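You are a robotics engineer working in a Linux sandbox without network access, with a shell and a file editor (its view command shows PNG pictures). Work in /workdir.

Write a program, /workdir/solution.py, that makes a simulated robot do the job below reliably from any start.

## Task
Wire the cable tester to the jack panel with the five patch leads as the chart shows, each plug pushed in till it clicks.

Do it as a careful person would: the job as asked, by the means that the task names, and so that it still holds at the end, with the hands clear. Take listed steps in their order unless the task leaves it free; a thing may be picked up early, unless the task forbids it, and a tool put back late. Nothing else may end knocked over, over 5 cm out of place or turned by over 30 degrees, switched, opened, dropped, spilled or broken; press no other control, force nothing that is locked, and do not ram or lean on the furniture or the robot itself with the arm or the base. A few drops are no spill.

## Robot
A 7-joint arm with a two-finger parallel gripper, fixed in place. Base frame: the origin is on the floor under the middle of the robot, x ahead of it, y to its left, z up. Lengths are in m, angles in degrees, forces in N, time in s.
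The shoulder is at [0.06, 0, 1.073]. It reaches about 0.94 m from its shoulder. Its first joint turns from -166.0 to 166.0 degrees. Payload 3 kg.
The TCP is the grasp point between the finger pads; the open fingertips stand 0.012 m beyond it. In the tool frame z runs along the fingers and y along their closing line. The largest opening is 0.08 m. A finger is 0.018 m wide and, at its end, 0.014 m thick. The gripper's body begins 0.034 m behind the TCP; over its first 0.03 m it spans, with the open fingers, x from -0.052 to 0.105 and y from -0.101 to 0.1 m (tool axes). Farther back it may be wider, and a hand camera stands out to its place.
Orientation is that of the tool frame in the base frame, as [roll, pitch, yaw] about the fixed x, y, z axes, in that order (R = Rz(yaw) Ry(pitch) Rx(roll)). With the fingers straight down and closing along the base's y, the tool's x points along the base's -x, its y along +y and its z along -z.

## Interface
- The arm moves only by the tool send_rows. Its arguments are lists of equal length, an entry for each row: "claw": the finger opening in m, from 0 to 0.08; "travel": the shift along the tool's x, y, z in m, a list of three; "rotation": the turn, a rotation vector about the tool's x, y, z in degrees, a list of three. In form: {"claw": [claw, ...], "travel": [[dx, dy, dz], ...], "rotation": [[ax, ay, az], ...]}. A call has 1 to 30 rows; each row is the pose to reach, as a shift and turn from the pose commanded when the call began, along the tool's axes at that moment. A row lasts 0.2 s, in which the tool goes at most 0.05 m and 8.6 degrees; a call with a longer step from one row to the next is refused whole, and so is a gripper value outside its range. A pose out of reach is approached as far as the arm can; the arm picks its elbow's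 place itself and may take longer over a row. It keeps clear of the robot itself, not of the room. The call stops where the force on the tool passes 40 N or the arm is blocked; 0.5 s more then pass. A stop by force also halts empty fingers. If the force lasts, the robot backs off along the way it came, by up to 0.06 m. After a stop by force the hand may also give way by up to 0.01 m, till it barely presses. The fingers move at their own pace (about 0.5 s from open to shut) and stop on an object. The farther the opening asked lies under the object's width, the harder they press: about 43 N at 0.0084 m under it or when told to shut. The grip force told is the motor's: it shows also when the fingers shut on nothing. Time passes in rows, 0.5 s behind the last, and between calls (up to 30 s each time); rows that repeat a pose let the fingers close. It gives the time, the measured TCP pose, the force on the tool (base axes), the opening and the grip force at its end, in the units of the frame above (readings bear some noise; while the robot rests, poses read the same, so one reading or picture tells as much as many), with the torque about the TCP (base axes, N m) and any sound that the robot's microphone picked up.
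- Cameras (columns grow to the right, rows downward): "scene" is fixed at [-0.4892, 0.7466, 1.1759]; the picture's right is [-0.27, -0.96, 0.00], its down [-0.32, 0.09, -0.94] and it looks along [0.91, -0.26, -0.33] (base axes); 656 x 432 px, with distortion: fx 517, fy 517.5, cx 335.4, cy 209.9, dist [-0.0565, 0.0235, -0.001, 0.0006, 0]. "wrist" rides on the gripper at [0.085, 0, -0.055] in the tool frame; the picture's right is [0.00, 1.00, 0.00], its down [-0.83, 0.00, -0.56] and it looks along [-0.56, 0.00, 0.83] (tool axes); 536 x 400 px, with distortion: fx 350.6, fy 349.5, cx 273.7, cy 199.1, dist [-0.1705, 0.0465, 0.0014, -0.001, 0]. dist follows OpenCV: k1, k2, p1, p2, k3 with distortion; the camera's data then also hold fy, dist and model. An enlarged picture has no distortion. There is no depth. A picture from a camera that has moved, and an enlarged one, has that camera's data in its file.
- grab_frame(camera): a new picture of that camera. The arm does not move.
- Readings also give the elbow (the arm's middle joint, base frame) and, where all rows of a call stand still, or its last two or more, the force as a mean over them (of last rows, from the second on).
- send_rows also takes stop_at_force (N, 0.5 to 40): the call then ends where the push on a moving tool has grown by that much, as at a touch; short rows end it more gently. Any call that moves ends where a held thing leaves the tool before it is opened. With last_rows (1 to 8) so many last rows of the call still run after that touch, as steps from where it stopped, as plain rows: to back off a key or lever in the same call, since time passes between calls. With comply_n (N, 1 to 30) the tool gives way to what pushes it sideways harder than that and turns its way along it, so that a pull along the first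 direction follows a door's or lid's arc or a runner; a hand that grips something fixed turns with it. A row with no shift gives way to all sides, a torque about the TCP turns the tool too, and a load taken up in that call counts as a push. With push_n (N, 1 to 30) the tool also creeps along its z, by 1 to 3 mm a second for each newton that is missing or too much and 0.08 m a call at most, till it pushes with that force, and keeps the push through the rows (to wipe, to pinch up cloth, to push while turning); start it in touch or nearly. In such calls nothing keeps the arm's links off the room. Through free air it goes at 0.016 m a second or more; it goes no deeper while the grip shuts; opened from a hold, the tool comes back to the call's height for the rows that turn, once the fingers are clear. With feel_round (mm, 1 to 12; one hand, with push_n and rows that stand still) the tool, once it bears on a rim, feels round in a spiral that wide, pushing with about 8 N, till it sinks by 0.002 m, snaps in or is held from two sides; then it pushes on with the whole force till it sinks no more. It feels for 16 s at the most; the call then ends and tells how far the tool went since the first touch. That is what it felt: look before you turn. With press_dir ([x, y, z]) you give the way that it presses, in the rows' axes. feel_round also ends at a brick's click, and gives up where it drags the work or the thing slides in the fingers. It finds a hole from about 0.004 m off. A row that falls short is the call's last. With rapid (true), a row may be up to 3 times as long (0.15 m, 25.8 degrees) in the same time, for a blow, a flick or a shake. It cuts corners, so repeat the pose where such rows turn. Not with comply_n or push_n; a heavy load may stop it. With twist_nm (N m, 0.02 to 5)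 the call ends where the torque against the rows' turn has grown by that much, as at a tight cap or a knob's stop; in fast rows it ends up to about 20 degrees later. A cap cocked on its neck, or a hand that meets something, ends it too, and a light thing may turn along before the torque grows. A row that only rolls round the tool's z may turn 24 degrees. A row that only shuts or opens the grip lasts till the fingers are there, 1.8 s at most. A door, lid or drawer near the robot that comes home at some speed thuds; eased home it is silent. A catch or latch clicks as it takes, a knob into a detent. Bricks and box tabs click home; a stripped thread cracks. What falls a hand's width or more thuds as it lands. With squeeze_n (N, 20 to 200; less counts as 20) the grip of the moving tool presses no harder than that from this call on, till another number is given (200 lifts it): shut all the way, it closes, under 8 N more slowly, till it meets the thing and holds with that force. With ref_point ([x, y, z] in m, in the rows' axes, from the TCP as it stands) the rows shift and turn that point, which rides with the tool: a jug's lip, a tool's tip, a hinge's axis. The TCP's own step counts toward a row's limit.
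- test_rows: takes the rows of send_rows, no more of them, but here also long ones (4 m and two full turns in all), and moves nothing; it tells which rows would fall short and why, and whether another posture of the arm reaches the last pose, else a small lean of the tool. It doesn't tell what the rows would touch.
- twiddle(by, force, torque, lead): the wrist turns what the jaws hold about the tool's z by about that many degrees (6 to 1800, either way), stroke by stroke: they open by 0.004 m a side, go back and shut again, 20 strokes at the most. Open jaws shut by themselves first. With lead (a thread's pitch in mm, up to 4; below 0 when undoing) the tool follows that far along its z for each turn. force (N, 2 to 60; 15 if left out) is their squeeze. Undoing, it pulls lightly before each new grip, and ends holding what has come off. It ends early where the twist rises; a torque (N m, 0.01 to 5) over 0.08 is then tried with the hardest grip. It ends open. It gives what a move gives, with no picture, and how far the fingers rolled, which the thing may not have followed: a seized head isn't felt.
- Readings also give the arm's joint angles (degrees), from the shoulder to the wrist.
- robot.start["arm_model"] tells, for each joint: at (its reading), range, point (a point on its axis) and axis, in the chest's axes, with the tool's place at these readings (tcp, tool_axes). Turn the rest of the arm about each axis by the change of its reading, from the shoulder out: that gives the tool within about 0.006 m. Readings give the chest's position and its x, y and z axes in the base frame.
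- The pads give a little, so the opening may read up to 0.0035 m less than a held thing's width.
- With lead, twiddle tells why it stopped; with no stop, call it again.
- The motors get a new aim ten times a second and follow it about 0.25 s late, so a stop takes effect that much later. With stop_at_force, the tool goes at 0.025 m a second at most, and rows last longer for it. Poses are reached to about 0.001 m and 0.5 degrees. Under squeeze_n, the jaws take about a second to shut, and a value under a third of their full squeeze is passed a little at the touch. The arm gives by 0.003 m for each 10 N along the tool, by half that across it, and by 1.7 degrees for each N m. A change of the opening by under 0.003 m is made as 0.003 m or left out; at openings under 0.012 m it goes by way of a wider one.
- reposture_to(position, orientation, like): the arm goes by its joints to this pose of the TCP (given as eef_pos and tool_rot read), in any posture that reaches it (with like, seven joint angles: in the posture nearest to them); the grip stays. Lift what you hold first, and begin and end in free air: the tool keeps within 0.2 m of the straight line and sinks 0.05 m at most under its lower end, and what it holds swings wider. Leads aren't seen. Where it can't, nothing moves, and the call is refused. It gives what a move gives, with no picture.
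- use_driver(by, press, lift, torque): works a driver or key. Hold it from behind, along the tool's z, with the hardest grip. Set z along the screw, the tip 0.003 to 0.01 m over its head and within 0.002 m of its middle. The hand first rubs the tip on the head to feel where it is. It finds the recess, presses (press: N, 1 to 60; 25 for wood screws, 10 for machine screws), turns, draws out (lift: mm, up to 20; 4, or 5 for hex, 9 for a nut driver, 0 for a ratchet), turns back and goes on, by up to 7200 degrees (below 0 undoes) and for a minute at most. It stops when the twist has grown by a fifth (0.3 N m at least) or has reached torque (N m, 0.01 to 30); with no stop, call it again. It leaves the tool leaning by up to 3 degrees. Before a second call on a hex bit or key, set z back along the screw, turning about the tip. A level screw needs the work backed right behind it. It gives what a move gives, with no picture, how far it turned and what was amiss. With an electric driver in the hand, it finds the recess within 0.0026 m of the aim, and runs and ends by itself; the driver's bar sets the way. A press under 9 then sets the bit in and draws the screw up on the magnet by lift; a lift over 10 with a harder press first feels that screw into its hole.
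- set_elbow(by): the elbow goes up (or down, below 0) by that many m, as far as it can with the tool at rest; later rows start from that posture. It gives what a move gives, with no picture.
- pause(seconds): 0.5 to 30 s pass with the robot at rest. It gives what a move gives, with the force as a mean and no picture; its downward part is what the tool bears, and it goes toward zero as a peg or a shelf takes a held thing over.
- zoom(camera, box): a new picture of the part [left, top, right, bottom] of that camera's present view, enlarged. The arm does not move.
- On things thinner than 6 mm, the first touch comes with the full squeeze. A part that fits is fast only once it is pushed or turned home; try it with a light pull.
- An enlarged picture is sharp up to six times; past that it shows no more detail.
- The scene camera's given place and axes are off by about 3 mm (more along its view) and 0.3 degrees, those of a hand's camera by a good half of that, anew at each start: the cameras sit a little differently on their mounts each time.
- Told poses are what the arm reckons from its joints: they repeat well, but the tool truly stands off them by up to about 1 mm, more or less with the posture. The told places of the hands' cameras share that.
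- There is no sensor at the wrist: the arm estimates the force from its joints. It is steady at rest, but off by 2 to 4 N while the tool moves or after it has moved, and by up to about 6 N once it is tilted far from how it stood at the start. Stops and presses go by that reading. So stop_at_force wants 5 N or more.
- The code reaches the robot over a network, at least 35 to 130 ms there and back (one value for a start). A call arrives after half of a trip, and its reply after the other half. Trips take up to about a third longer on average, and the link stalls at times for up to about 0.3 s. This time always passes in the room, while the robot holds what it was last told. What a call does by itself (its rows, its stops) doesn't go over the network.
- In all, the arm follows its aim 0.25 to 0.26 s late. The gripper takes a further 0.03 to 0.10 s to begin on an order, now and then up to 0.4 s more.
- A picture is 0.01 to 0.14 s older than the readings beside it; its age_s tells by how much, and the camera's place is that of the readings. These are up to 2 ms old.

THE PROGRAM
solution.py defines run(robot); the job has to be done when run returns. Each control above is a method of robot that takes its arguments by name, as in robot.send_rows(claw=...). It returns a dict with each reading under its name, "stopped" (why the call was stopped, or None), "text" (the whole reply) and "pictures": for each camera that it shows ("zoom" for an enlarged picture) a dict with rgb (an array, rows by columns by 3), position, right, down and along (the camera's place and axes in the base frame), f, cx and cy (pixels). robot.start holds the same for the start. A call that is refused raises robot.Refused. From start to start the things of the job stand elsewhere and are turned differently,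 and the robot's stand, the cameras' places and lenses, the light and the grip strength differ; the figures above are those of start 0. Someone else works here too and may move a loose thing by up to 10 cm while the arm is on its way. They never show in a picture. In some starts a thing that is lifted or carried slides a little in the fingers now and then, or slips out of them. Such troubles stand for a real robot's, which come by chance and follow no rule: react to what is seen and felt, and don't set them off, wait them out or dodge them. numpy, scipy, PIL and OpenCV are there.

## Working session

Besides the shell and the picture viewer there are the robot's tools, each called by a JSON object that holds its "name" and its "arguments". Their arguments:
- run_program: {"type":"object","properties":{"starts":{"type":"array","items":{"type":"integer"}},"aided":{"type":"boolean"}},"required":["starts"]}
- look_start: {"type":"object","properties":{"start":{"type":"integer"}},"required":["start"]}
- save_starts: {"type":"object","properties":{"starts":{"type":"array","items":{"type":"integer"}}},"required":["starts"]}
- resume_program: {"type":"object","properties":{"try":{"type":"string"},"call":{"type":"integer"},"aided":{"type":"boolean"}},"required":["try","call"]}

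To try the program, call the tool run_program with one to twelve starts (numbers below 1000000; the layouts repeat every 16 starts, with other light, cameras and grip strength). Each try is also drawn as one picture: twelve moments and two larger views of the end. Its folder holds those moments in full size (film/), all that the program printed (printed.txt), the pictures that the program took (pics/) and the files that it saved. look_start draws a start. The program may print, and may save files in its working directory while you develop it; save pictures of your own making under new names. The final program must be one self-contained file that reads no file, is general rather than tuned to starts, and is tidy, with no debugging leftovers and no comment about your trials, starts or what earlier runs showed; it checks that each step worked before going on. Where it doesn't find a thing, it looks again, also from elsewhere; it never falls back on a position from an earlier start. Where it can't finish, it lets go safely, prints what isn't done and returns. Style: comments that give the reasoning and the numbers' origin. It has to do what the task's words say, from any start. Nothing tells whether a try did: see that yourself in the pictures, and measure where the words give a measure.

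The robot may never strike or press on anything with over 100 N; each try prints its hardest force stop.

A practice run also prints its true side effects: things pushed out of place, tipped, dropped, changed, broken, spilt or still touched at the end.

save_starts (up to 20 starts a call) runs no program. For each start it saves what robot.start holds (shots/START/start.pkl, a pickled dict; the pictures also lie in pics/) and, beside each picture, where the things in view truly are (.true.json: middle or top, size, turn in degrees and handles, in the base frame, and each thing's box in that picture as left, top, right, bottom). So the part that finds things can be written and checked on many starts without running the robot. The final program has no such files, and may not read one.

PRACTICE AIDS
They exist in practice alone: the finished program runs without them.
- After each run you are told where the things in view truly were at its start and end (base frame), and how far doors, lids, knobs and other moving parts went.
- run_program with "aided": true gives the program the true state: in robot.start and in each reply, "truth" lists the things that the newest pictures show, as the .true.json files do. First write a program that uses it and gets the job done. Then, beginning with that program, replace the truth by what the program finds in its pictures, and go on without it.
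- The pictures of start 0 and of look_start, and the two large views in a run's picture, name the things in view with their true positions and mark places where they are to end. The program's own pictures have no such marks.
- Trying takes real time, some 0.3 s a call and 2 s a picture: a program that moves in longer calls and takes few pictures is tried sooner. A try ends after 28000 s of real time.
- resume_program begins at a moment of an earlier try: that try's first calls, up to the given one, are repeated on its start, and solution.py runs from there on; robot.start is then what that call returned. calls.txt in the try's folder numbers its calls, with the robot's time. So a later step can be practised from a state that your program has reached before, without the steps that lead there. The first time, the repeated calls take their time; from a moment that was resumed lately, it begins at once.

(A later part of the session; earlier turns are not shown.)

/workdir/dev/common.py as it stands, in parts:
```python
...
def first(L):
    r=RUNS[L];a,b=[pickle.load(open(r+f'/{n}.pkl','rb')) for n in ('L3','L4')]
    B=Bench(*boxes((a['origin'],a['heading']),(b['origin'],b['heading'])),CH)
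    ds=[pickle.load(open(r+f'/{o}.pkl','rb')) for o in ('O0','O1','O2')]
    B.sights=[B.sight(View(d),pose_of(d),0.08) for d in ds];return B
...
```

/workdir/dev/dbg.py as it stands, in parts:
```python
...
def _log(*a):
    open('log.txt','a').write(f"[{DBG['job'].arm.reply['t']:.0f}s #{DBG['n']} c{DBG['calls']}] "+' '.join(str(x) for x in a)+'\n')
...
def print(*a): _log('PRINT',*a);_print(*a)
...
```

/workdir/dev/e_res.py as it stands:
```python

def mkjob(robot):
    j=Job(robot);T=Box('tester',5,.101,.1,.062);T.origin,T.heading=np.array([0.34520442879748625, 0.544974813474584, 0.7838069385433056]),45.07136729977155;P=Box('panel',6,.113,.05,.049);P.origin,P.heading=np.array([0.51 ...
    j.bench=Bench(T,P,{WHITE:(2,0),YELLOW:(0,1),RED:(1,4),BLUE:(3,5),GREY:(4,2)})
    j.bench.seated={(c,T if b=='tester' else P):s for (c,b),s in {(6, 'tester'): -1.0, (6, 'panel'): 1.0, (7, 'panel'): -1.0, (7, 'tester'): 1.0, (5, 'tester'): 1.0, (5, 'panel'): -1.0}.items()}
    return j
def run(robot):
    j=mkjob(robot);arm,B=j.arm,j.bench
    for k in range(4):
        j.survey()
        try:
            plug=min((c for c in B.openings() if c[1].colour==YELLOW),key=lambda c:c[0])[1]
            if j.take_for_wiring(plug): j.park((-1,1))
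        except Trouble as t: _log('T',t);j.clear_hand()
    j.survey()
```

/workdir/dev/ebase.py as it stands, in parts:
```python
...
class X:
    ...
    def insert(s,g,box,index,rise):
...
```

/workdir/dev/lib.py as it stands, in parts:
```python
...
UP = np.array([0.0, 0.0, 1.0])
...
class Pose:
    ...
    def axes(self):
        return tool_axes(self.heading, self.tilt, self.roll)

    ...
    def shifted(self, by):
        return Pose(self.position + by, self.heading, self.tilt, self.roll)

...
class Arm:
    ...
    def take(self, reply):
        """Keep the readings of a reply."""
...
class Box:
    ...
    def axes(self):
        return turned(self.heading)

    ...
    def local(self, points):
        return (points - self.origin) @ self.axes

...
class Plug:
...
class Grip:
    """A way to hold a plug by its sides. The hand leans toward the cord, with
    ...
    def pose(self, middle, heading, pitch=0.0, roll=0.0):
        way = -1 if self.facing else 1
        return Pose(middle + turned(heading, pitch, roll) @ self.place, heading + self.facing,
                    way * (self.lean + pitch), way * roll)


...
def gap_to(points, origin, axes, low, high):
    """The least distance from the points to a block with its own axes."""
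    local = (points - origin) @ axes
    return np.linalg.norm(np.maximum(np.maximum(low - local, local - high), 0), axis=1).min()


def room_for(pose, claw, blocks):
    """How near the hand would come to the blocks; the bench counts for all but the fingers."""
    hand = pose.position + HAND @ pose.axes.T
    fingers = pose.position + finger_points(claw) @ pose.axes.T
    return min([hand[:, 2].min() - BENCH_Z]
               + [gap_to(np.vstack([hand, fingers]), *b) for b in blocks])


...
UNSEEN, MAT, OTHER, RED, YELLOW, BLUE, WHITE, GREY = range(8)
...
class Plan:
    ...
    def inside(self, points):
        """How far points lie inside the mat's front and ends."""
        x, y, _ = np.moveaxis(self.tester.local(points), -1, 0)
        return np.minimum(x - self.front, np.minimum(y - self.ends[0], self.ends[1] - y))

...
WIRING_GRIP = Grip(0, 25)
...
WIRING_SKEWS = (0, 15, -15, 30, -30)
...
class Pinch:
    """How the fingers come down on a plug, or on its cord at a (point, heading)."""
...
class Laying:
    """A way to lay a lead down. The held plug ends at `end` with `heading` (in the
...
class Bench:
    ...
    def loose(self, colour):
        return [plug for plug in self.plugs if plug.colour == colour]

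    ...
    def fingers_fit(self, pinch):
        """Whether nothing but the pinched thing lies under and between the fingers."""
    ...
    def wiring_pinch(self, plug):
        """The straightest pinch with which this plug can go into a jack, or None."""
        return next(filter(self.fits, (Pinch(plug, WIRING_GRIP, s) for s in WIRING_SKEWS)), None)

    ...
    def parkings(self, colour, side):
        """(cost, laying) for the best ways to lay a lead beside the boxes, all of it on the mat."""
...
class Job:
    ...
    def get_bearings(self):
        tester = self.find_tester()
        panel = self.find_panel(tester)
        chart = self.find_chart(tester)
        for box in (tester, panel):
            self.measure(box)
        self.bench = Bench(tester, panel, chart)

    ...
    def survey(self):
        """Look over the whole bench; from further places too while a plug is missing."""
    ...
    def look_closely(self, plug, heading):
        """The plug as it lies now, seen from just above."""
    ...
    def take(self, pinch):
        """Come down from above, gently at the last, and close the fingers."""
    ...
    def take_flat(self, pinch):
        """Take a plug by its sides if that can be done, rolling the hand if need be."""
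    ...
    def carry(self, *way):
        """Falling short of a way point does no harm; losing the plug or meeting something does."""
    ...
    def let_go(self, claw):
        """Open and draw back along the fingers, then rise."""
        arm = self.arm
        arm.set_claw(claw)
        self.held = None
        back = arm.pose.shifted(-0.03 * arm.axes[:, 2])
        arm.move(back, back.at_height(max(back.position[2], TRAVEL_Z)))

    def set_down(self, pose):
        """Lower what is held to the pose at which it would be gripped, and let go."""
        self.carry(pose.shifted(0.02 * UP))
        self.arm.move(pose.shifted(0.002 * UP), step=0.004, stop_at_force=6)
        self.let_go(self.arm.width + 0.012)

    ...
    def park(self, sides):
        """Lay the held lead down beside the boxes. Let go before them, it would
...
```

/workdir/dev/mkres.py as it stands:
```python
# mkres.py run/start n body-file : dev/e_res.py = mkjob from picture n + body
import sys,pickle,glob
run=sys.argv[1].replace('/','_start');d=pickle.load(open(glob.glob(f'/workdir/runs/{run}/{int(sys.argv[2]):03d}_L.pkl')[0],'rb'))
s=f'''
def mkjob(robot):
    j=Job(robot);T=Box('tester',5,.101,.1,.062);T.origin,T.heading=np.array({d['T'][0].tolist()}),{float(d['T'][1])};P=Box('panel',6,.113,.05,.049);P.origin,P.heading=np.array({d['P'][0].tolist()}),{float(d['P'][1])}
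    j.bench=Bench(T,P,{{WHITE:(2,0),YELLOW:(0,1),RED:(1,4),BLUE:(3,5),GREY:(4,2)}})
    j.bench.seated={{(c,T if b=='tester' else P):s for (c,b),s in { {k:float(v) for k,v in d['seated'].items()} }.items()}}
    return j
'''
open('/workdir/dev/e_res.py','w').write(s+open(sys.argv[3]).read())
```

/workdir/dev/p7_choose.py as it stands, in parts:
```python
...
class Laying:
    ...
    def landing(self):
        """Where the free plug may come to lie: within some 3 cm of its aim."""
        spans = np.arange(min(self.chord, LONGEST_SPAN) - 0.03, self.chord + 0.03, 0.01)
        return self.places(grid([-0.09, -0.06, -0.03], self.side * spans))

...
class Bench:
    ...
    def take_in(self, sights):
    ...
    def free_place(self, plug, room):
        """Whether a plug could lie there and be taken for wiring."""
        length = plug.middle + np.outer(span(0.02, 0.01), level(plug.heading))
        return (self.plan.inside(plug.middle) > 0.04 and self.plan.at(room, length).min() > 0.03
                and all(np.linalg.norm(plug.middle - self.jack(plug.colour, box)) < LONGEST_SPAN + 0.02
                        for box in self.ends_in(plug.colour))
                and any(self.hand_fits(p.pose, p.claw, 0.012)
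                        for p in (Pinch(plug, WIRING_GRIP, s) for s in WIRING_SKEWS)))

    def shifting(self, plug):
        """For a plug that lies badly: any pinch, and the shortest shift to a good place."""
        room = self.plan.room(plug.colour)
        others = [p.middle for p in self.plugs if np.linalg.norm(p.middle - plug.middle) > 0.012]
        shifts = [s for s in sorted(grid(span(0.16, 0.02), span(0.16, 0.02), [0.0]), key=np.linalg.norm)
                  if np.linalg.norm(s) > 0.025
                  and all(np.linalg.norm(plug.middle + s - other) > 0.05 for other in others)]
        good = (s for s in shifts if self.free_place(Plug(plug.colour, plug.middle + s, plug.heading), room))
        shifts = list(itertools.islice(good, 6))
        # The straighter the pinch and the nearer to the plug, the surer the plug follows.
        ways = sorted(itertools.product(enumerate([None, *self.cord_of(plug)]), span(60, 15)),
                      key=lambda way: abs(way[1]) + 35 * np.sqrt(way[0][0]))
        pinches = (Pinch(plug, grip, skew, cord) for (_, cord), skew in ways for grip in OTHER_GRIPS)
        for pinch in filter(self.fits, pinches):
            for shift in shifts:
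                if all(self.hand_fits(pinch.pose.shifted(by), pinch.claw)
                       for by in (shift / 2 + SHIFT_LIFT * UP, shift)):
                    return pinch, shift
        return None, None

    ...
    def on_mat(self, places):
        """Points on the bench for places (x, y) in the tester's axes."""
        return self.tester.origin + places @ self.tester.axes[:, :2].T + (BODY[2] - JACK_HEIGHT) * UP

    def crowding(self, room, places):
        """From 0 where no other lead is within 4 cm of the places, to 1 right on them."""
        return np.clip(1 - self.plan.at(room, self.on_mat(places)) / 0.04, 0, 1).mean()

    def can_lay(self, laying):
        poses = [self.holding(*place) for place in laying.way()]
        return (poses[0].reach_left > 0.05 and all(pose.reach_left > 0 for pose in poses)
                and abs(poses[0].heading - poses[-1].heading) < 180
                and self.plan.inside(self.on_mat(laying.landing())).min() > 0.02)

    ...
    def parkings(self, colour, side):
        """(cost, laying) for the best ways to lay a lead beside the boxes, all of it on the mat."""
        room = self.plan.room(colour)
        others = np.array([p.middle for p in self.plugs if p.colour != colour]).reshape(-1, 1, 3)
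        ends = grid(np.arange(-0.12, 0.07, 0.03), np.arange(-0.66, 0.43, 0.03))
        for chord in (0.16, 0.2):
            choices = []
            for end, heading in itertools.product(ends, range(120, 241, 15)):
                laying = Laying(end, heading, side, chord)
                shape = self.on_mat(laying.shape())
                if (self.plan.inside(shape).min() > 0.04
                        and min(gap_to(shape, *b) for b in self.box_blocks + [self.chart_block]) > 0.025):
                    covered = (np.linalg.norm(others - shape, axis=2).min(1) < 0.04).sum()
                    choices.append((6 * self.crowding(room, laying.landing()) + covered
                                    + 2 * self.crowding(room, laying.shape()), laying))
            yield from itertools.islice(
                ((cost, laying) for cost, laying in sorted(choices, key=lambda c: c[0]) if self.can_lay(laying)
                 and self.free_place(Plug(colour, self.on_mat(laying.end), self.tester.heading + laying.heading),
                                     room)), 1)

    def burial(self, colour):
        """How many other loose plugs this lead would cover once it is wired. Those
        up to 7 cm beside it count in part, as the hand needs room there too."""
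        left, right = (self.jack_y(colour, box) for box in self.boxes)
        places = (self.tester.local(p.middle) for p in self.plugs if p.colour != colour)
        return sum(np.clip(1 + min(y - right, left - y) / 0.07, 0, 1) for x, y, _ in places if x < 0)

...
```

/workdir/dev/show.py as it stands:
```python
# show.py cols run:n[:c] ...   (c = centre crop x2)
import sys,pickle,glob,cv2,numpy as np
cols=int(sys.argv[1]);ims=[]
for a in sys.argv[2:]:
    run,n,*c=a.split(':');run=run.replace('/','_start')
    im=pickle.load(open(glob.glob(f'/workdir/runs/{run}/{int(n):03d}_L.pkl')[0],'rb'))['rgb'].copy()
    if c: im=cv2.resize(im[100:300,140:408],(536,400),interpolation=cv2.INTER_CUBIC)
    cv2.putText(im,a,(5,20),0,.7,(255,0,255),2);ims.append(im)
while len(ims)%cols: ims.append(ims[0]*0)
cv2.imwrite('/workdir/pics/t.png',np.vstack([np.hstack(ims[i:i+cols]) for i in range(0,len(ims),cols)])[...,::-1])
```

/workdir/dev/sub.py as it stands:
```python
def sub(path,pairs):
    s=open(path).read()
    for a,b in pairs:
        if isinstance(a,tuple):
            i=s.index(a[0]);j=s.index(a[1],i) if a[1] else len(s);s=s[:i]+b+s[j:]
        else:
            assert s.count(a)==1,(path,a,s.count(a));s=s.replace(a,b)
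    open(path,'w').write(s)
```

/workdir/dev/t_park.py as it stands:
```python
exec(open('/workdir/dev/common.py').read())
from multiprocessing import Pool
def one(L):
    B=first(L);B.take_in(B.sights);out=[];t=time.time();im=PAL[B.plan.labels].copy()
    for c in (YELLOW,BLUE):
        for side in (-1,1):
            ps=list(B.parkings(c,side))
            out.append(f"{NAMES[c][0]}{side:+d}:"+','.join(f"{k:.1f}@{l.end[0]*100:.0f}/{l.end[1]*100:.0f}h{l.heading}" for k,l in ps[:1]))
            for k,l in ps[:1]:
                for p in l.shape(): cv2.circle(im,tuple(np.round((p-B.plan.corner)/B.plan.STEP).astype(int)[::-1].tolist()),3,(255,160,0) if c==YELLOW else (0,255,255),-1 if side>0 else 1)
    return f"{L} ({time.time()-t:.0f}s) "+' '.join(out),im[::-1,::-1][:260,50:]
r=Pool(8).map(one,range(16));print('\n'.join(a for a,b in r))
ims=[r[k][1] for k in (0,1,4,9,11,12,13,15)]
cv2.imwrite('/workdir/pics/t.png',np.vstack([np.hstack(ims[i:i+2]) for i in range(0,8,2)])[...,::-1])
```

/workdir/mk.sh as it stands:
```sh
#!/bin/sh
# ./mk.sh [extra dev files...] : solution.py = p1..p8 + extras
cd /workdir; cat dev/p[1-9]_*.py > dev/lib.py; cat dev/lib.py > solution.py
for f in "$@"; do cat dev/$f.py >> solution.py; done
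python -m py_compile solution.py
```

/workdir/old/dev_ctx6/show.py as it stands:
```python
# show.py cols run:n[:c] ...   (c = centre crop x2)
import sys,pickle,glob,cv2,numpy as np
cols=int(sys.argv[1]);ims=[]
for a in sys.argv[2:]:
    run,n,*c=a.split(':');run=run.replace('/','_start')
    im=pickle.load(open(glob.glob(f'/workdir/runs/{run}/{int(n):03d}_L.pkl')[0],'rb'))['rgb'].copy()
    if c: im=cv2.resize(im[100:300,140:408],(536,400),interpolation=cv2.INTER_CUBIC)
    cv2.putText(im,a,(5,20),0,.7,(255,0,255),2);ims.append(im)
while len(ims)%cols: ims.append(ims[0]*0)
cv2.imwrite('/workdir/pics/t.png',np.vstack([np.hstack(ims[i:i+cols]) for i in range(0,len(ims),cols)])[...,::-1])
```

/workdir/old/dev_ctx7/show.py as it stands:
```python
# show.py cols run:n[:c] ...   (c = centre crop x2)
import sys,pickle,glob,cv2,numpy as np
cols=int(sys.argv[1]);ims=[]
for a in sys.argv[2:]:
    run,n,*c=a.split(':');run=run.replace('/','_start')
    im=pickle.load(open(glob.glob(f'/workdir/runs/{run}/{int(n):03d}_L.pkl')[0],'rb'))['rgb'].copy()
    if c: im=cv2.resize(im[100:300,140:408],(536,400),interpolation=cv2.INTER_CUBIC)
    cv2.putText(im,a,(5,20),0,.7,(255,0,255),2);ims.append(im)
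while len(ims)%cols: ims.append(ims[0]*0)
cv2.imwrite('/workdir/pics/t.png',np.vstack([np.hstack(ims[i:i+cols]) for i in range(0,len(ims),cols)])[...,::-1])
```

View /workdir/pics/t.png

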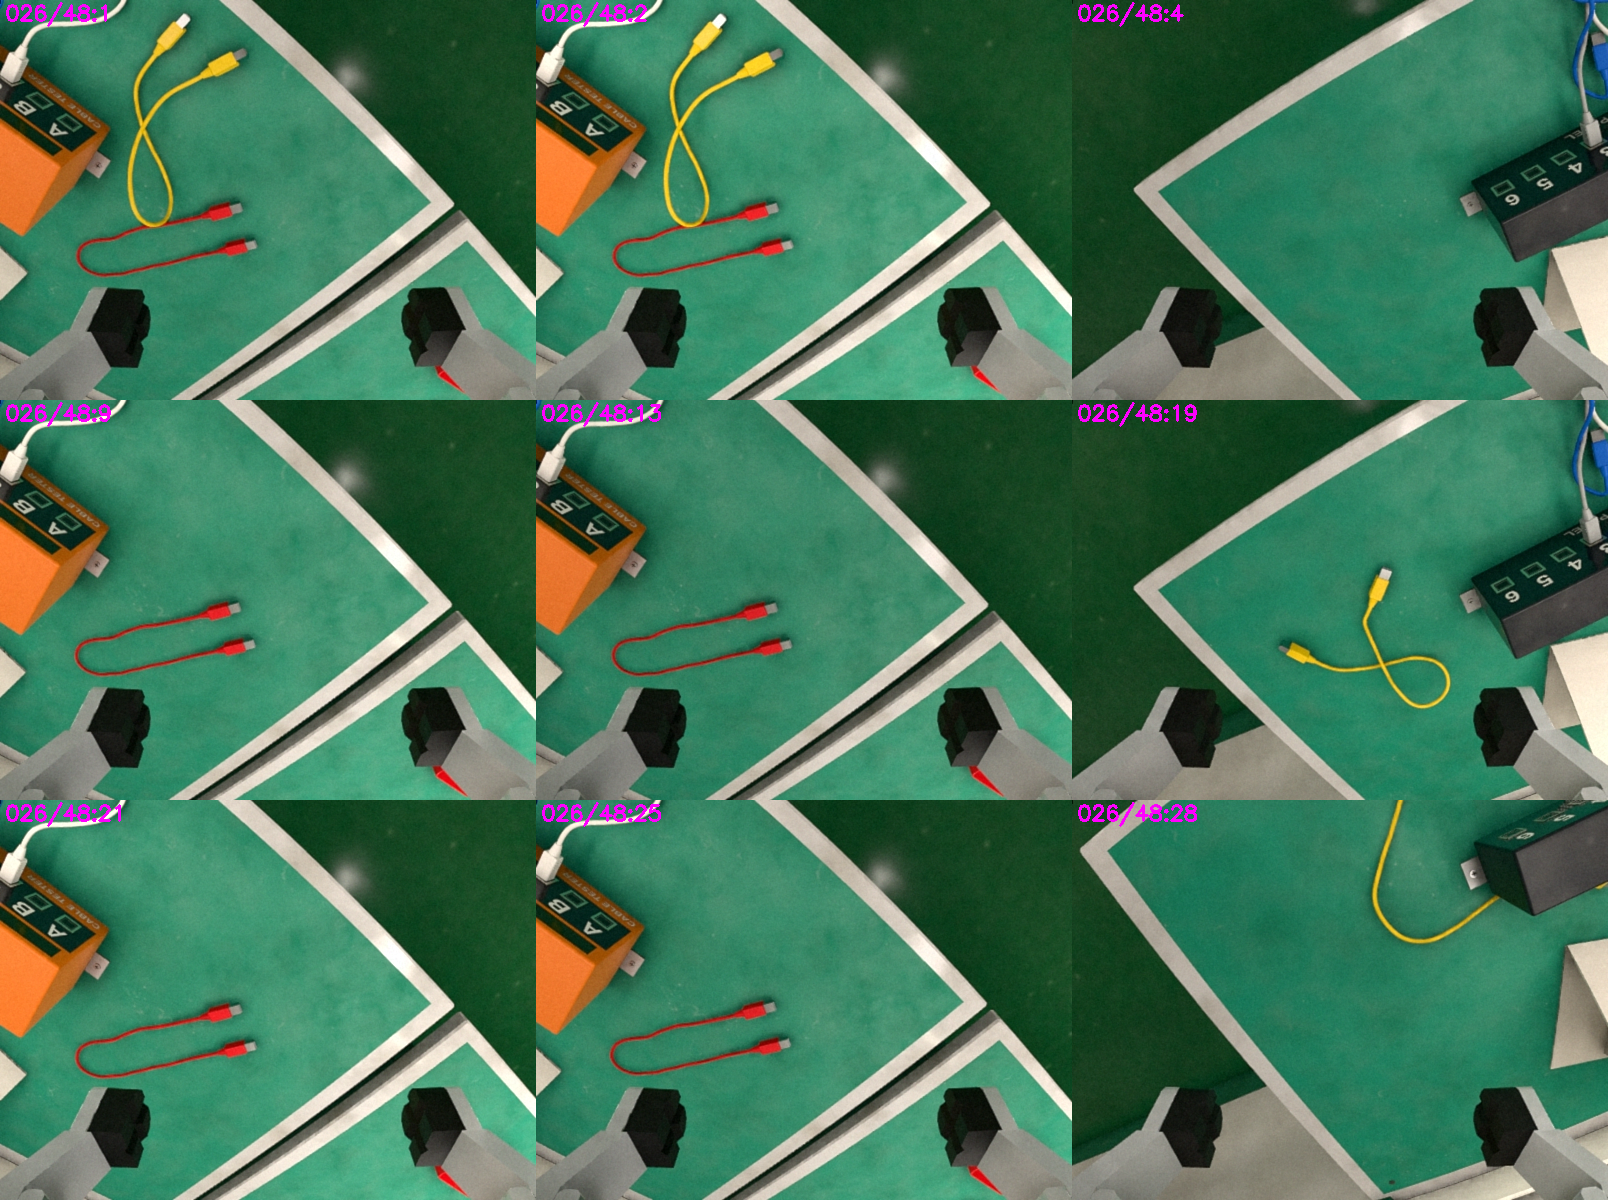

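```bash
cd /workdir && python dev/show.py 3 026/48:6 026/48:7 026/48:10 026/48:17 026/48:18 026/48:22
```

```text
(no output)
```

View /workdir/pics/t.png

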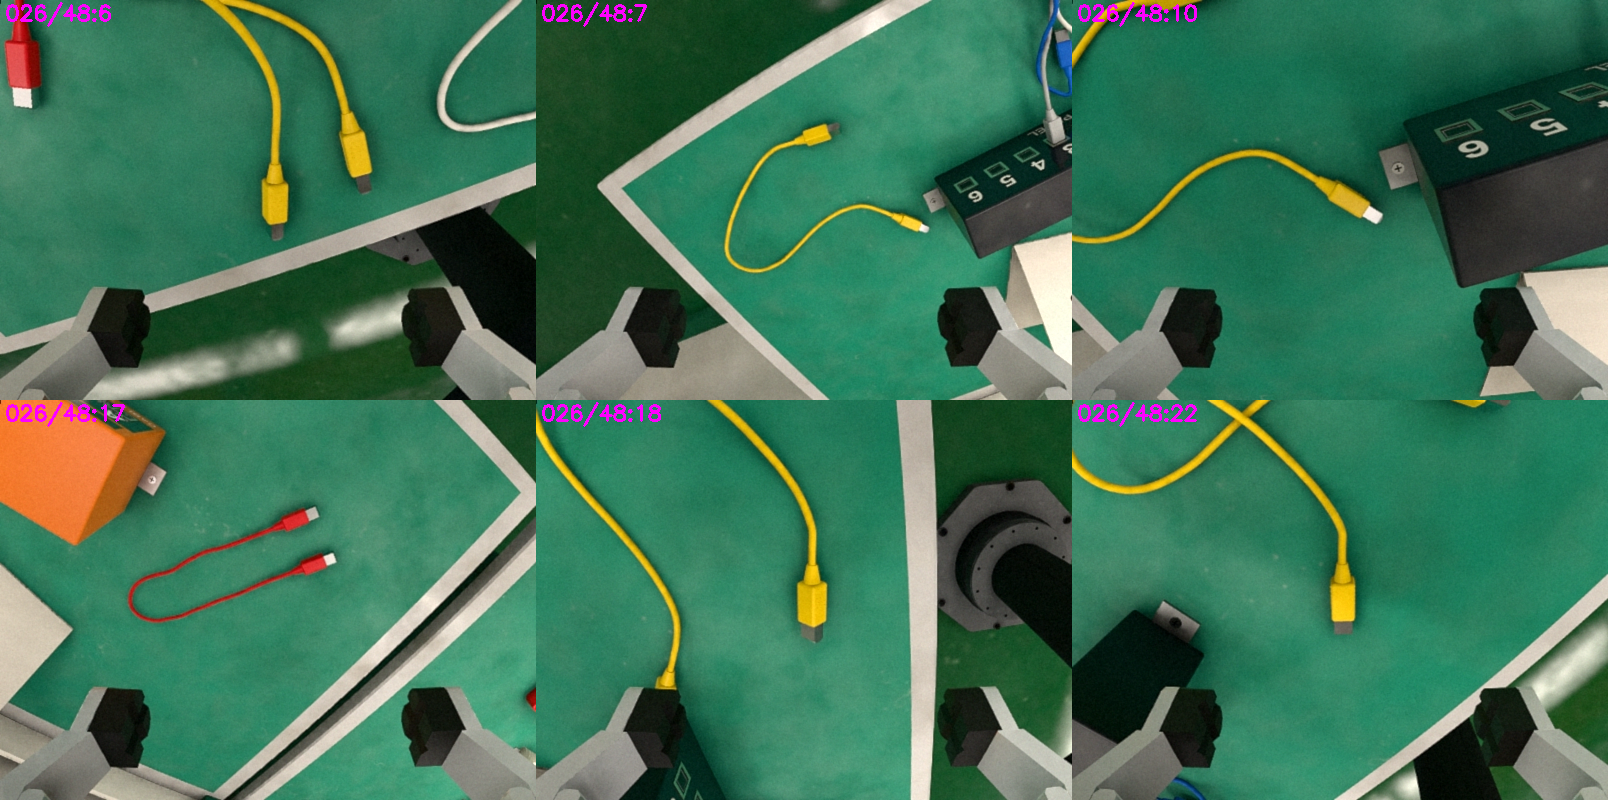

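```bash
cd /workdir
cat > dev/e30.py <<'E'

def run(robot):
    j=Job(robot);j.get_bearings();arm,B=j.arm,j.bench
    j.survey()
    plug=max(B.loose(YELLOW),key=lambda p:B.tester.local(p.middle)[1])
    plug=j.look_closely(plug,plug.heading+180)
    pinch=Pinch(plug,Grip(180,-25),0);j.take(pinch)
    shift=(-0.148-B.tester.local(plug.middle)[0])*B.tester.axes[:,0]
    j.carry(pinch.pose.shifted(0.02*UP),pinch.pose.shifted(0.02*UP+shift));j.set_down(pinch.pose.shifted(shift))
    j.survey()
    plug=min(B.loose(YELLOW),key=lambda p:B.tester.local(p.middle)[0])
    plug=j.look_closely(plug,plug.heading+180)
    _log([(s,round(1000*room_for(Pinch(plug,WIRING_GRIP,s).pose,.03,B.box_blocks)),B.fingers_fit(Pinch(plug,WIRING_GRIP,s))) for s in WIRING_SKEWS])
    pinch=B.wiring_pinch(plug)
    if pinch: j.take_flat(pinch);j.let_go(.03)
E
./mk.sh dbg e30
```

```text
(no output)
```

{"name": "run_program", "arguments": {"starts": [48,60,44], "aided": true}}

```text
start 48: the program ran to its end; ended at 103 s after 59 calls; force stops 0; side effects: none; picture: runs/027_start48/film.png
truly, at the start (base frame, m): red patch lead middle [0.281, 0.787, 0.743]; red patch plug middle [0.161, 0.729, 0.746], turned 104.0 degrees; red patch plug middle [0.148, 0.784, 0.746], turned 104.0 degrees; yellow patch lead middle [0.3, 0.542, 0.796]; yellow patch plug middle [0.228, 0.47, 0.747], turned 127.0 degrees; yellow patch plug middle [0.195, 0.514, 0.747], turned 127.0 degrees; white patch lead middle [0.272, 0.456, 0.743]; white patch plug middle [0.353, 0.428, 0.746], turned -118.0 degrees; white patch plug middle [0.327, 0.378, 0.746], turned -118.0 degrees; blue patch lead middle [0.58, 0.277, 0.744]; blue patch plug middle [0.523, 0.228, 0.746], turned 172.0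 degrees; blue patch plug middle [0.468, 0.235, 0.746], turned 172.0 degrees; grey patch lead middle [0.681, 0.231, 0.743]; grey patch plug middle [0.635, 0.121, 0.746], turned 165.0 degrees; grey patch plug middle [0.581, 0.136, 0.746], turned 165.0 degrees
truly, at the end (base frame, m): red patch lead middle [0.281, 0.787, 0.743]; red patch plug middle [0.161, 0.729, 0.746], turned 104.0 degrees; red patch plug middle [0.148, 0.784, 0.746], turned 104.0 degrees; yellow patch lead middle [0.332, 0.501, 0.768]; yellow patch plug middle [0.23, 0.464, 0.75], turned 140.0 degrees; yellow patch plug middle [0.208, 0.515, 0.75], turned 111.0 degrees; white patch lead middle [0.271, 0.457, 0.743]; white patch plug middle [0.353, 0.428, 0.746], turned -118.0 degrees; white patch plug middle [0.327, 0.378, 0.746], turned -118.0 degrees; blue patch lead middle [0.58, 0.277, 0.744]; blue patch plug middle [0.523, 0.228, 0.746], turned 172.0 degrees; blue patch plug middle [0.468, 0.235, 0.746], turned 172.0 degrees; grey patch lead middle [0.681, 0.231, 0.743]; grey patch plug middle [0.635, 0.121, 0.746], turned 165.0 degrees; grey patch plug middle [0.581, 0.136, 0.746], turned 165.0 degrees

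start 60: the program ran to its end; ended at 134 s after 82 calls; force stops 0; side effects: none; picture: runs/027_start60/film.png
truly, at the start (base frame, m): red patch lead middle [0.264, 0.462, 0.743]; red patch plug middle [0.171, 0.367, 0.746], turned 124.0 degrees; red patch plug middle [0.14, 0.413, 0.746], turned 123.0 degrees; yellow patch lead middle [0.37, 0.394, 0.811]; yellow patch plug middle [0.341, 0.312, 0.747], turned 133.0 degrees; yellow patch plug middle [0.303, 0.353, 0.748], turned 133.0 degrees; white patch lead middle [0.396, 0.23, 0.743]; white patch plug middle [0.512, 0.156, 0.746], turned -154.0 degrees; white patch plug middle [0.462, 0.131, 0.746], turned -154.0 degrees; blue patch lead middle [0.724, 0.062, 0.743]; blue patch plug middle [0.657, -0.051, 0.746], turned 141.0 degrees; blue patch plug middle [0.614, -0.016, 0.746], turned 141.0 degrees; grey patch lead middle [0.848, -0.069, 0.743]; grey patch plug middle [0.748, -0.158, 0.746], turned 120.0 degrees; grey patch plug middle [0.721, -0.109, 0.746], turned 120.0 degrees
truly, at the end (base frame, m): red patch lead middle [0.264, 0.462, 0.743]; red patch plug middle [0.171, 0.367, 0.746], turned 123.0 degrees; red patch plug middle [0.14, 0.413, 0.746], turned 123.0 degrees; yellow patch lead middle [0.263, 0.4, 0.757]; yellow patch plug middle [0.322, 0.315, 0.749], turned 89.0 degrees; yellow patch plug middle [0.238, 0.306, 0.751], turned 9.0 degrees; white patch lead middle [0.396, 0.23, 0.743]; white patch plug middle [0.512, 0.156, 0.746], turned -154.0 degrees; white patch plug middle [0.462, 0.131, 0.746], turned -154.0 degrees; blue patch lead middle [0.724, 0.062, 0.743]; blue patch plug middle [0.657, -0.051, 0.746], turned 141.0 degrees; blue patch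 plug middle [0.614, -0.016, 0.746], turned 141.0 degrees; grey patch lead middle [0.848, -0.069, 0.743]; grey patch plug middle [0.748, -0.158, 0.746], turned 120.0 degrees; grey patch plug middle [0.721, -0.109, 0.746], turned 120.0 degrees

start 44: the program ran to its end; ended at 134 s after 80 calls; force stops 0; side effects: none; picture: runs/027_start44/film.png
truly, at the start (base frame, m): red patch lead middle [0.264, 0.462, 0.743]; red patch plug middle [0.171, 0.367, 0.746], turned 124.0 degrees; red patch plug middle [0.14, 0.413, 0.746], turned 123.0 degrees; yellow patch lead middle [0.37, 0.394, 0.811]; yellow patch plug middle [0.341, 0.312, 0.747], turned 133.0 degrees; yellow patch plug middle [0.303, 0.353, 0.748], turned 133.0 degrees; white patch lead middle [0.396, 0.23, 0.743]; white patch plug middle [0.512, 0.156, 0.746], turned -154.0 degrees; white patch plug middle [0.462, 0.131, 0.746], turned -154.0 degrees; blue patch lead middle [0.724, 0.062, 0.743]; blue patch plug middle [0.657, -0.051, 0.746], turned 141.0 degrees; blue patch plug middle [0.614, -0.016, 0.746], turned 141.0 degrees; grey patch lead middle [0.848, -0.069, 0.743]; grey patch plug middle [0.748, -0.158, 0.746], turned 120.0 degrees; grey patch plug middle [0.721, -0.109, 0.746], turned 120.0 degrees
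truly, at the end (base frame, m): red patch lead middle [0.264, 0.462, 0.743]; red patch plug middle [0.171, 0.367, 0.746], turned 124.0 degrees; red patch plug middle [0.14, 0.413, 0.746], turned 123.0 degrees; yellow patch lead middle [0.264, 0.4, 0.758]; yellow patch plug middle [0.323, 0.315, 0.749], turned 87.0 degrees; yellow patch plug middle [0.24, 0.308, 0.751], turned 12.0 degrees; white patch lead middle [0.396, 0.23, 0.743]; white patch plug middle [0.512, 0.156, 0.746], turned -154.0 degrees; white patch plug middle [0.462, 0.131, 0.746], turned -154.0 degrees; blue patch lead middle [0.724, 0.062, 0.743]; blue patch plug middle [0.657, -0.051, 0.746], turned 141.0 degrees; blue patch plug middle [0.614, -0.016, 0.746], turned 141.0 degrees; grey patch lead middle [0.848, -0.069, 0.743]; grey patch plug middle [0.748, -0.158, 0.746], turned 120.0 degrees; grey patch plug middle [0.721, -0.109, 0.746], turned 120.0 degrees
```

```bash
cd /workdir && for s in 48 60 44; do cut -c1-200 runs/027_start$s/log.txt | sed 's/| r.*y\[/y[/' | grep -v STOPPED; done; python dev/show.py 3 027/48:10 027/48:12 027/48:14 027/60:10 027/60:12 027/60:14
```

```text
[29s #9 c23] survey 3 seated  y[-134,27]h173 b[-98,-352]h-143 b[-132,-307]h-144 w[-77,-89]h-71 w[-130,-106]h-71 g[-121,-457]h-150 g[-94,-506]h-150
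[41s #10 c26]  close yellow sc 0.9 moved [ 0.8 -1.5] err [-1.   0.1 -0.5] -1 size [0.014, 0.013, 0.051] tilt 92 [0.74, 0.754]
[41s #10 c26]  take yellow 180 -25 skew 0  twist -39
[52s #10 c33]   w 0.0136 F 37.6 dz 0.5 [111,40,-36,134,-34,-7,83]
[53s #10 c34]  set down [-141, 83, -27]
[71s #13 c46] survey 3 seated  y[-133,29]h167 b[-99,-352]h-142 b[-132,-306]h-144 w[-77,-89]h-71 w[-130,-106]h-71 g[-122,-457]h-150 g[-94,-506]h-150
[86s #14 c50]  close yellow sc 0.9 moved [ 0.7 -0.4] err [-1.2  0.4 -1.5] -1 size [0.014, 0.013, 0.051] tilt 97 [0.739, 0.758]
[86s #14 c50] [(0, 11, np.True_), (15, 13, np.True_), (-15, 18, np.True_), (30, 15, np.True_), (-30, 20, np.True_)]
[86s #14 c50]  take yellow 0 25 skew 0  twist 136
[100s #14 c57]   w 0.0136 F 37.9 dz 0.4 [62,37,10,116,13,48,-152]
[27s #9 c22] survey 3 seated  y[-66,92]h-178 b[-104,-387]h-174 b[-98,-443]h-174 w[-57,-191]h-109 w[-109,-174]h-109 g[-107,-583]h165 g[-92,-530]h165
[39s #10 c25]  close yellow sc 0.92 moved [-0.5 -0.5] err [ 0.4  0.1 -1.5] 0 size [0.014, 0.013, 0.051] tilt 95 [0.739, 0.756]
[39s #10 c25]  take yellow 180 -25 skew 0  twist -12
[50s #10 c34]   w 0.0136 F 41.2 dz 0.1 [-12,44,53,144,-127,33,107]
[52s #10 c35]  set down [-141, 92, -26]
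[58s #10 c39]   short [-1.  0. 70.] 0 [-64,10,108,163,-117,10,115]
[74s #13 c47] survey 3 seated  y[-78,52]h-139 b[-103,-387]h-174 b[-98,-443]h-172 w[-109,-175]h-107 w[-56,-192]h-109 g[-92,-529]h165 g[-106,-583]h165
[89s #14 c51]  close yellow sc 0.9 moved [0. 0.] err [ 1.6  0.2 -3.5] 102 size [0.014, 0.013, 0.051] tilt 80 [0.738, 0.762]
[89s #14 c51] [(0, 9, np.True_), (15, 9, np.True_), (-15, 13, np.True_), (30, 19, np.True_), (-30, 21, np.True_)]
[89s #14 c51]  take yellow 0 25 skew 0  twist 157
[104s #14 c59]   w 0.0122 F 40.6 dz 0.4 [63,22,-5,145,18,38,-175]
[107s #14 c61]  take yellow 0 25 skew 0  twist 156 roll 20.0
[117s #14 c70]   w 0.0122 F 41.4 dz 0.1 [66,24,-4,139,-5,48,-146]
[120s #14 c72]  take yellow 0 25 skew 0  twist 158 roll -20.0
[130s #14 c80]   w 0.0122 F 41.8 dz 0.4 [58,22,-7,145,42,43,-207]
[28s #9 c23] survey 3 seated  y[-63,93]h-178 b[-108,-386]h-174 b[-103,-442]h-174 w[-110,-172]h-107 w[-57,-190]h-109 g[-97,-528]h165 g[-110,-583]h165
[40s #10 c26]  close yellow sc 0.92 moved [ 2.1 -1.1] err [ 0.2  0.5 -1.5] 0 size [0.014, 0.013, 0.051] tilt 95 [0.739, 0.756]
[40s #10 c26]  take yellow 180 -25 skew 0  twist -12
[50s #10 c33]   w 0.014 F 27.4 dz -0.4 [-9,41,50,143,-127,30,109]
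[52s #10 c34]  set down [-141, 94, -27]
[58s #10 c38]   short [ 1. -0. 70.] 0 [-65,10,110,163,-117,10,115]
[74s #13 c46] survey 3 seated  y[-142,104]h171 b[-108,-386]h-174 b[-102,-441]h-174 w[-57,-192]h-109 w[-110,-175]h-107 g[-97,-528]h165 g[-111,-582]h165
[90s #14 c50]  close yellow sc 0.91 moved [ 0.6 -0.4] err [ 0.1 -0.  -3.5] 106 size [0.014, 0.013, 0.051] tilt 80 [0.738, 0.762]
[90s #14 c50] [(0, 8, np.True_), (15, 8, np.True_), (-15, 11, np.True_), (30, 18, np.True_), (-30, 20, np.True_)]
[90s #14 c50]  take yellow 0 25 skew 0  twist 157
[103s #14 c57]   w 0.0125 F 27.2 dz 0.5 [62,22,-5,144,17,39,-175]
[106s #14 c59]  take yellow 0 25 skew 0  twist 157 roll 20.0
[116s #14 c67]   w 0.0125 F 27.2 dz 0.2 [66,24,-4,139,-5,48,-145]
[119s #14 c69]  take yellow 0 25 skew 0  twist 158 roll -20.0
[131s #14 c78]   w 0.0123 F 27.1 dz 0.3 [58,22,-7,145,42,43,-207]
```

View /workdir/pics/t.png

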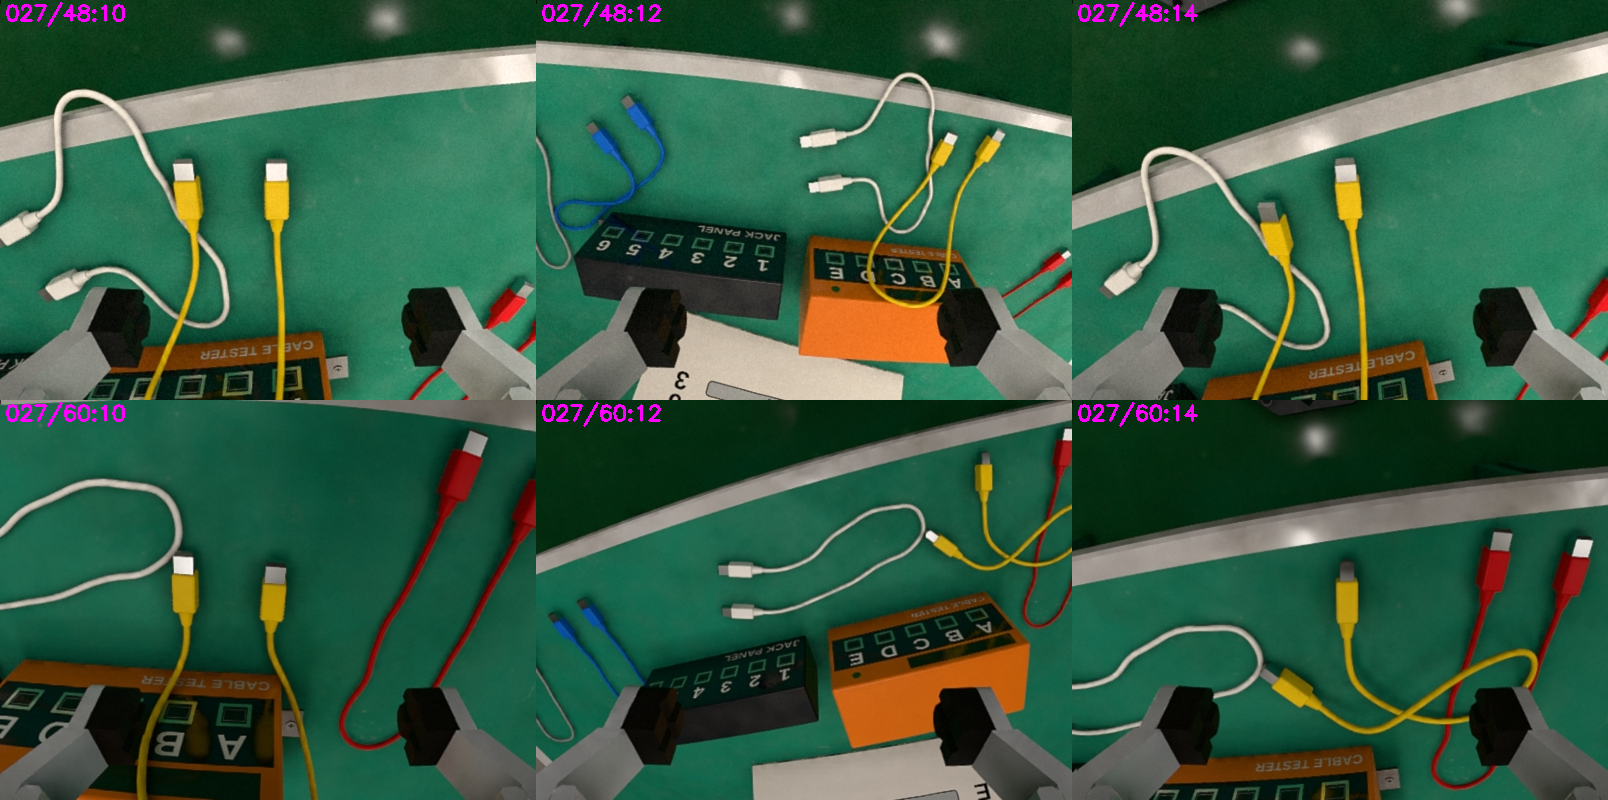

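```bash
cd /workdir && cat > /tmp/ed2.py <<'E'
import sys;sys.path.insert(0,'/workdir/dev')
from sub import sub
sub('/workdir/dev/p7_choose.py',[
("return (self.plan.inside(plug.middle) > 0.04 and","return (self.plan.inside(plug.middle) > 0.03 and"),
("if np.linalg.norm(s) > 0.025\n","if s.any()\n"),
(("        for chord in (0.16, 0.2):","    def burial("),'''        # The boxes and all that lies behind them; a plug there could not be seen.
        taken = (self.tester.origin, self.tester.axes, (0.0, -0.39, -0.1), (0.5, 0.125, 0.1))
        for chord in (0.14, 0.18):
            choices = []
            for end, heading in itertools.product(ends, range(135, 226, 15)):
                laying = Laying(end, heading, side, chord)
                shape = self.on_mat(laying.shape())
                # The held plug is put down exactly; the rest may stray by several centimetres.
                spare = min(self.plan.inside(shape[2:]).min(), gap_to(shape, *taken))
                if spare > 0.035:
                    covered = (np.linalg.norm(others - shape, axis=2).min(1) < 0.04).sum()
                    choices.append((covered + 4 * self.crowding(room, laying.landing())
                                    + 2 * self.crowding(room, laying.shape()) - 100 * min(spare, 0.08), laying))
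            for cost, laying in sorted(choices, key=lambda choice: choice[0]):
                plug = Plug(colour, self.on_mat(laying.end), self.tester.heading + laying.heading)
                if self.can_lay(laying) and self.free_place(plug, room):
                    yield cost, laying
                    break

'''),
])
E
python /tmp/ed2.py && ./mk.sh dbg && python dev/t_park.py && python - <<'E'
exec(open('/workdir/dev/common.py').read())
for L in (0,1,12):
    B=first(L);B.take_in(B.sights)
    for p in B.loose(YELLOW):
        k,s=B.shifting(p);print(L,np.round(B.tester.local(p.middle)*1000),k and (k.grip.facing,k.grip.lean,k.skew,k.on_cord,np.round(s@B.tester.axes*1000)))
E
```

```text
0 (9s) y-1:1.1@-9/-63h210 y+1:-2.0@-12/33h165 b-1:1.1@-9/-63h210 b+1:-2.0@-12/33h165
1 (9s) y-1: y+1:-2.8@-12/36h165 b-1: b+1:-1.0@-6/-45h150
2 (7s) y-1:-5.6@-12/21h165 y+1:-6.8@-12/36h165 b-1:-5.5@-12/-63h195 b+1:-6.5@-12/36h165
3 (7s) y-1:-4.8@-12/24h165 y+1:-6.7@3/39h180 b-1:-3.1@-12/24h165 b+1:-4.6@-9/39h165
4 (7s) y-1:-7.6@0/27h150 y+1:-7.9@3/36h195 b-1:-7.6@0/27h150 b+1:-7.9@3/36h195
5 (7s) y-1:-6.8@-12/21h165 y+1:-7.2@-12/36h165 b-1:-5.5@-12/21h165 b+1:-6.0@-12/36h165
6 (8s) y-1:-5.1@-3/24h165 y+1:-6.1@-9/39h165 b-1:-5.0@-3/24h165 b+1:-6.0@-9/39h165
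7 (8s) y-1:-2.4@-12/18h165 y+1:-7.5@6/39h165 b-1:-0.5@-12/18h165 b+1:-6.7@3/39h180
8 (7s) y-1:-5.6@-3/24h165 y+1:-6.6@-12/36h165 b-1:-5.6@-3/24h165 b+1:-6.6@-12/36h165
9 (7s) y-1:-6.8@-9/24h165 y+1:-5.1@0/36h195 b-1:-6.8@-9/24h165 b+1:-5.0@0/36h195
10 (6s) y-1:-5.5@-12/21h165 y+1:-6.8@-12/36h165 b-1:-5.4@-12/21h165 b+1:-6.7@-12/36h165
11 (6s) y-1:-5.3@-12/27h165 y+1:-5.3@-12/39h180 b-1:-5.3@-12/27h165 b+1:-5.3@-12/39h180
12 (6s) y-1:-7.6@0/27h150 y+1:-7.9@3/36h195 b-1:-7.6@0/27h150 b+1:-7.9@3/36h195
13 (2s) y-1:-4.8@-9/21h165 y+1:-7.4@3/36h165 b-1:-2.9@-9/21h165 b+1:-5.1@-9/39h165
14 (5s) y-1:-5.1@-3/24h165 y+1:-6.4@-12/33h195 b-1:-3.6@-12/27h150 b+1:-4.6@-6/39h180
15 (3s) y-1:-5.5@-3/33h135 y+1:-7.1@3/33h195 b-1:-5.5@-3/33h135 b+1:-6.9@3/33h195
0 [-128.   83.  -37.] (180, -25, np.int64(0), False, array([-14.,  42.,   0.]))
0 [-136.   27.  -37.] (180, -25, np.int64(0), False, array([  0., 113.,   0.]))
1 [-75.  38. -38.] (180, -25, np.int64(0), False, array([-71., -14.,   0.]))
1 [-66.  92. -38.] (180, -25, np.int64(0), False, array([-85., -28.,   0.]))
12 [-68.  37. -37.] (180, -25, np.int64(0), False, array([-71.,  99.,   0.]))
12 [-65.  93. -37.] (180, -25, np.int64(0), False, array([-71.,  42.,   0.]))
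```

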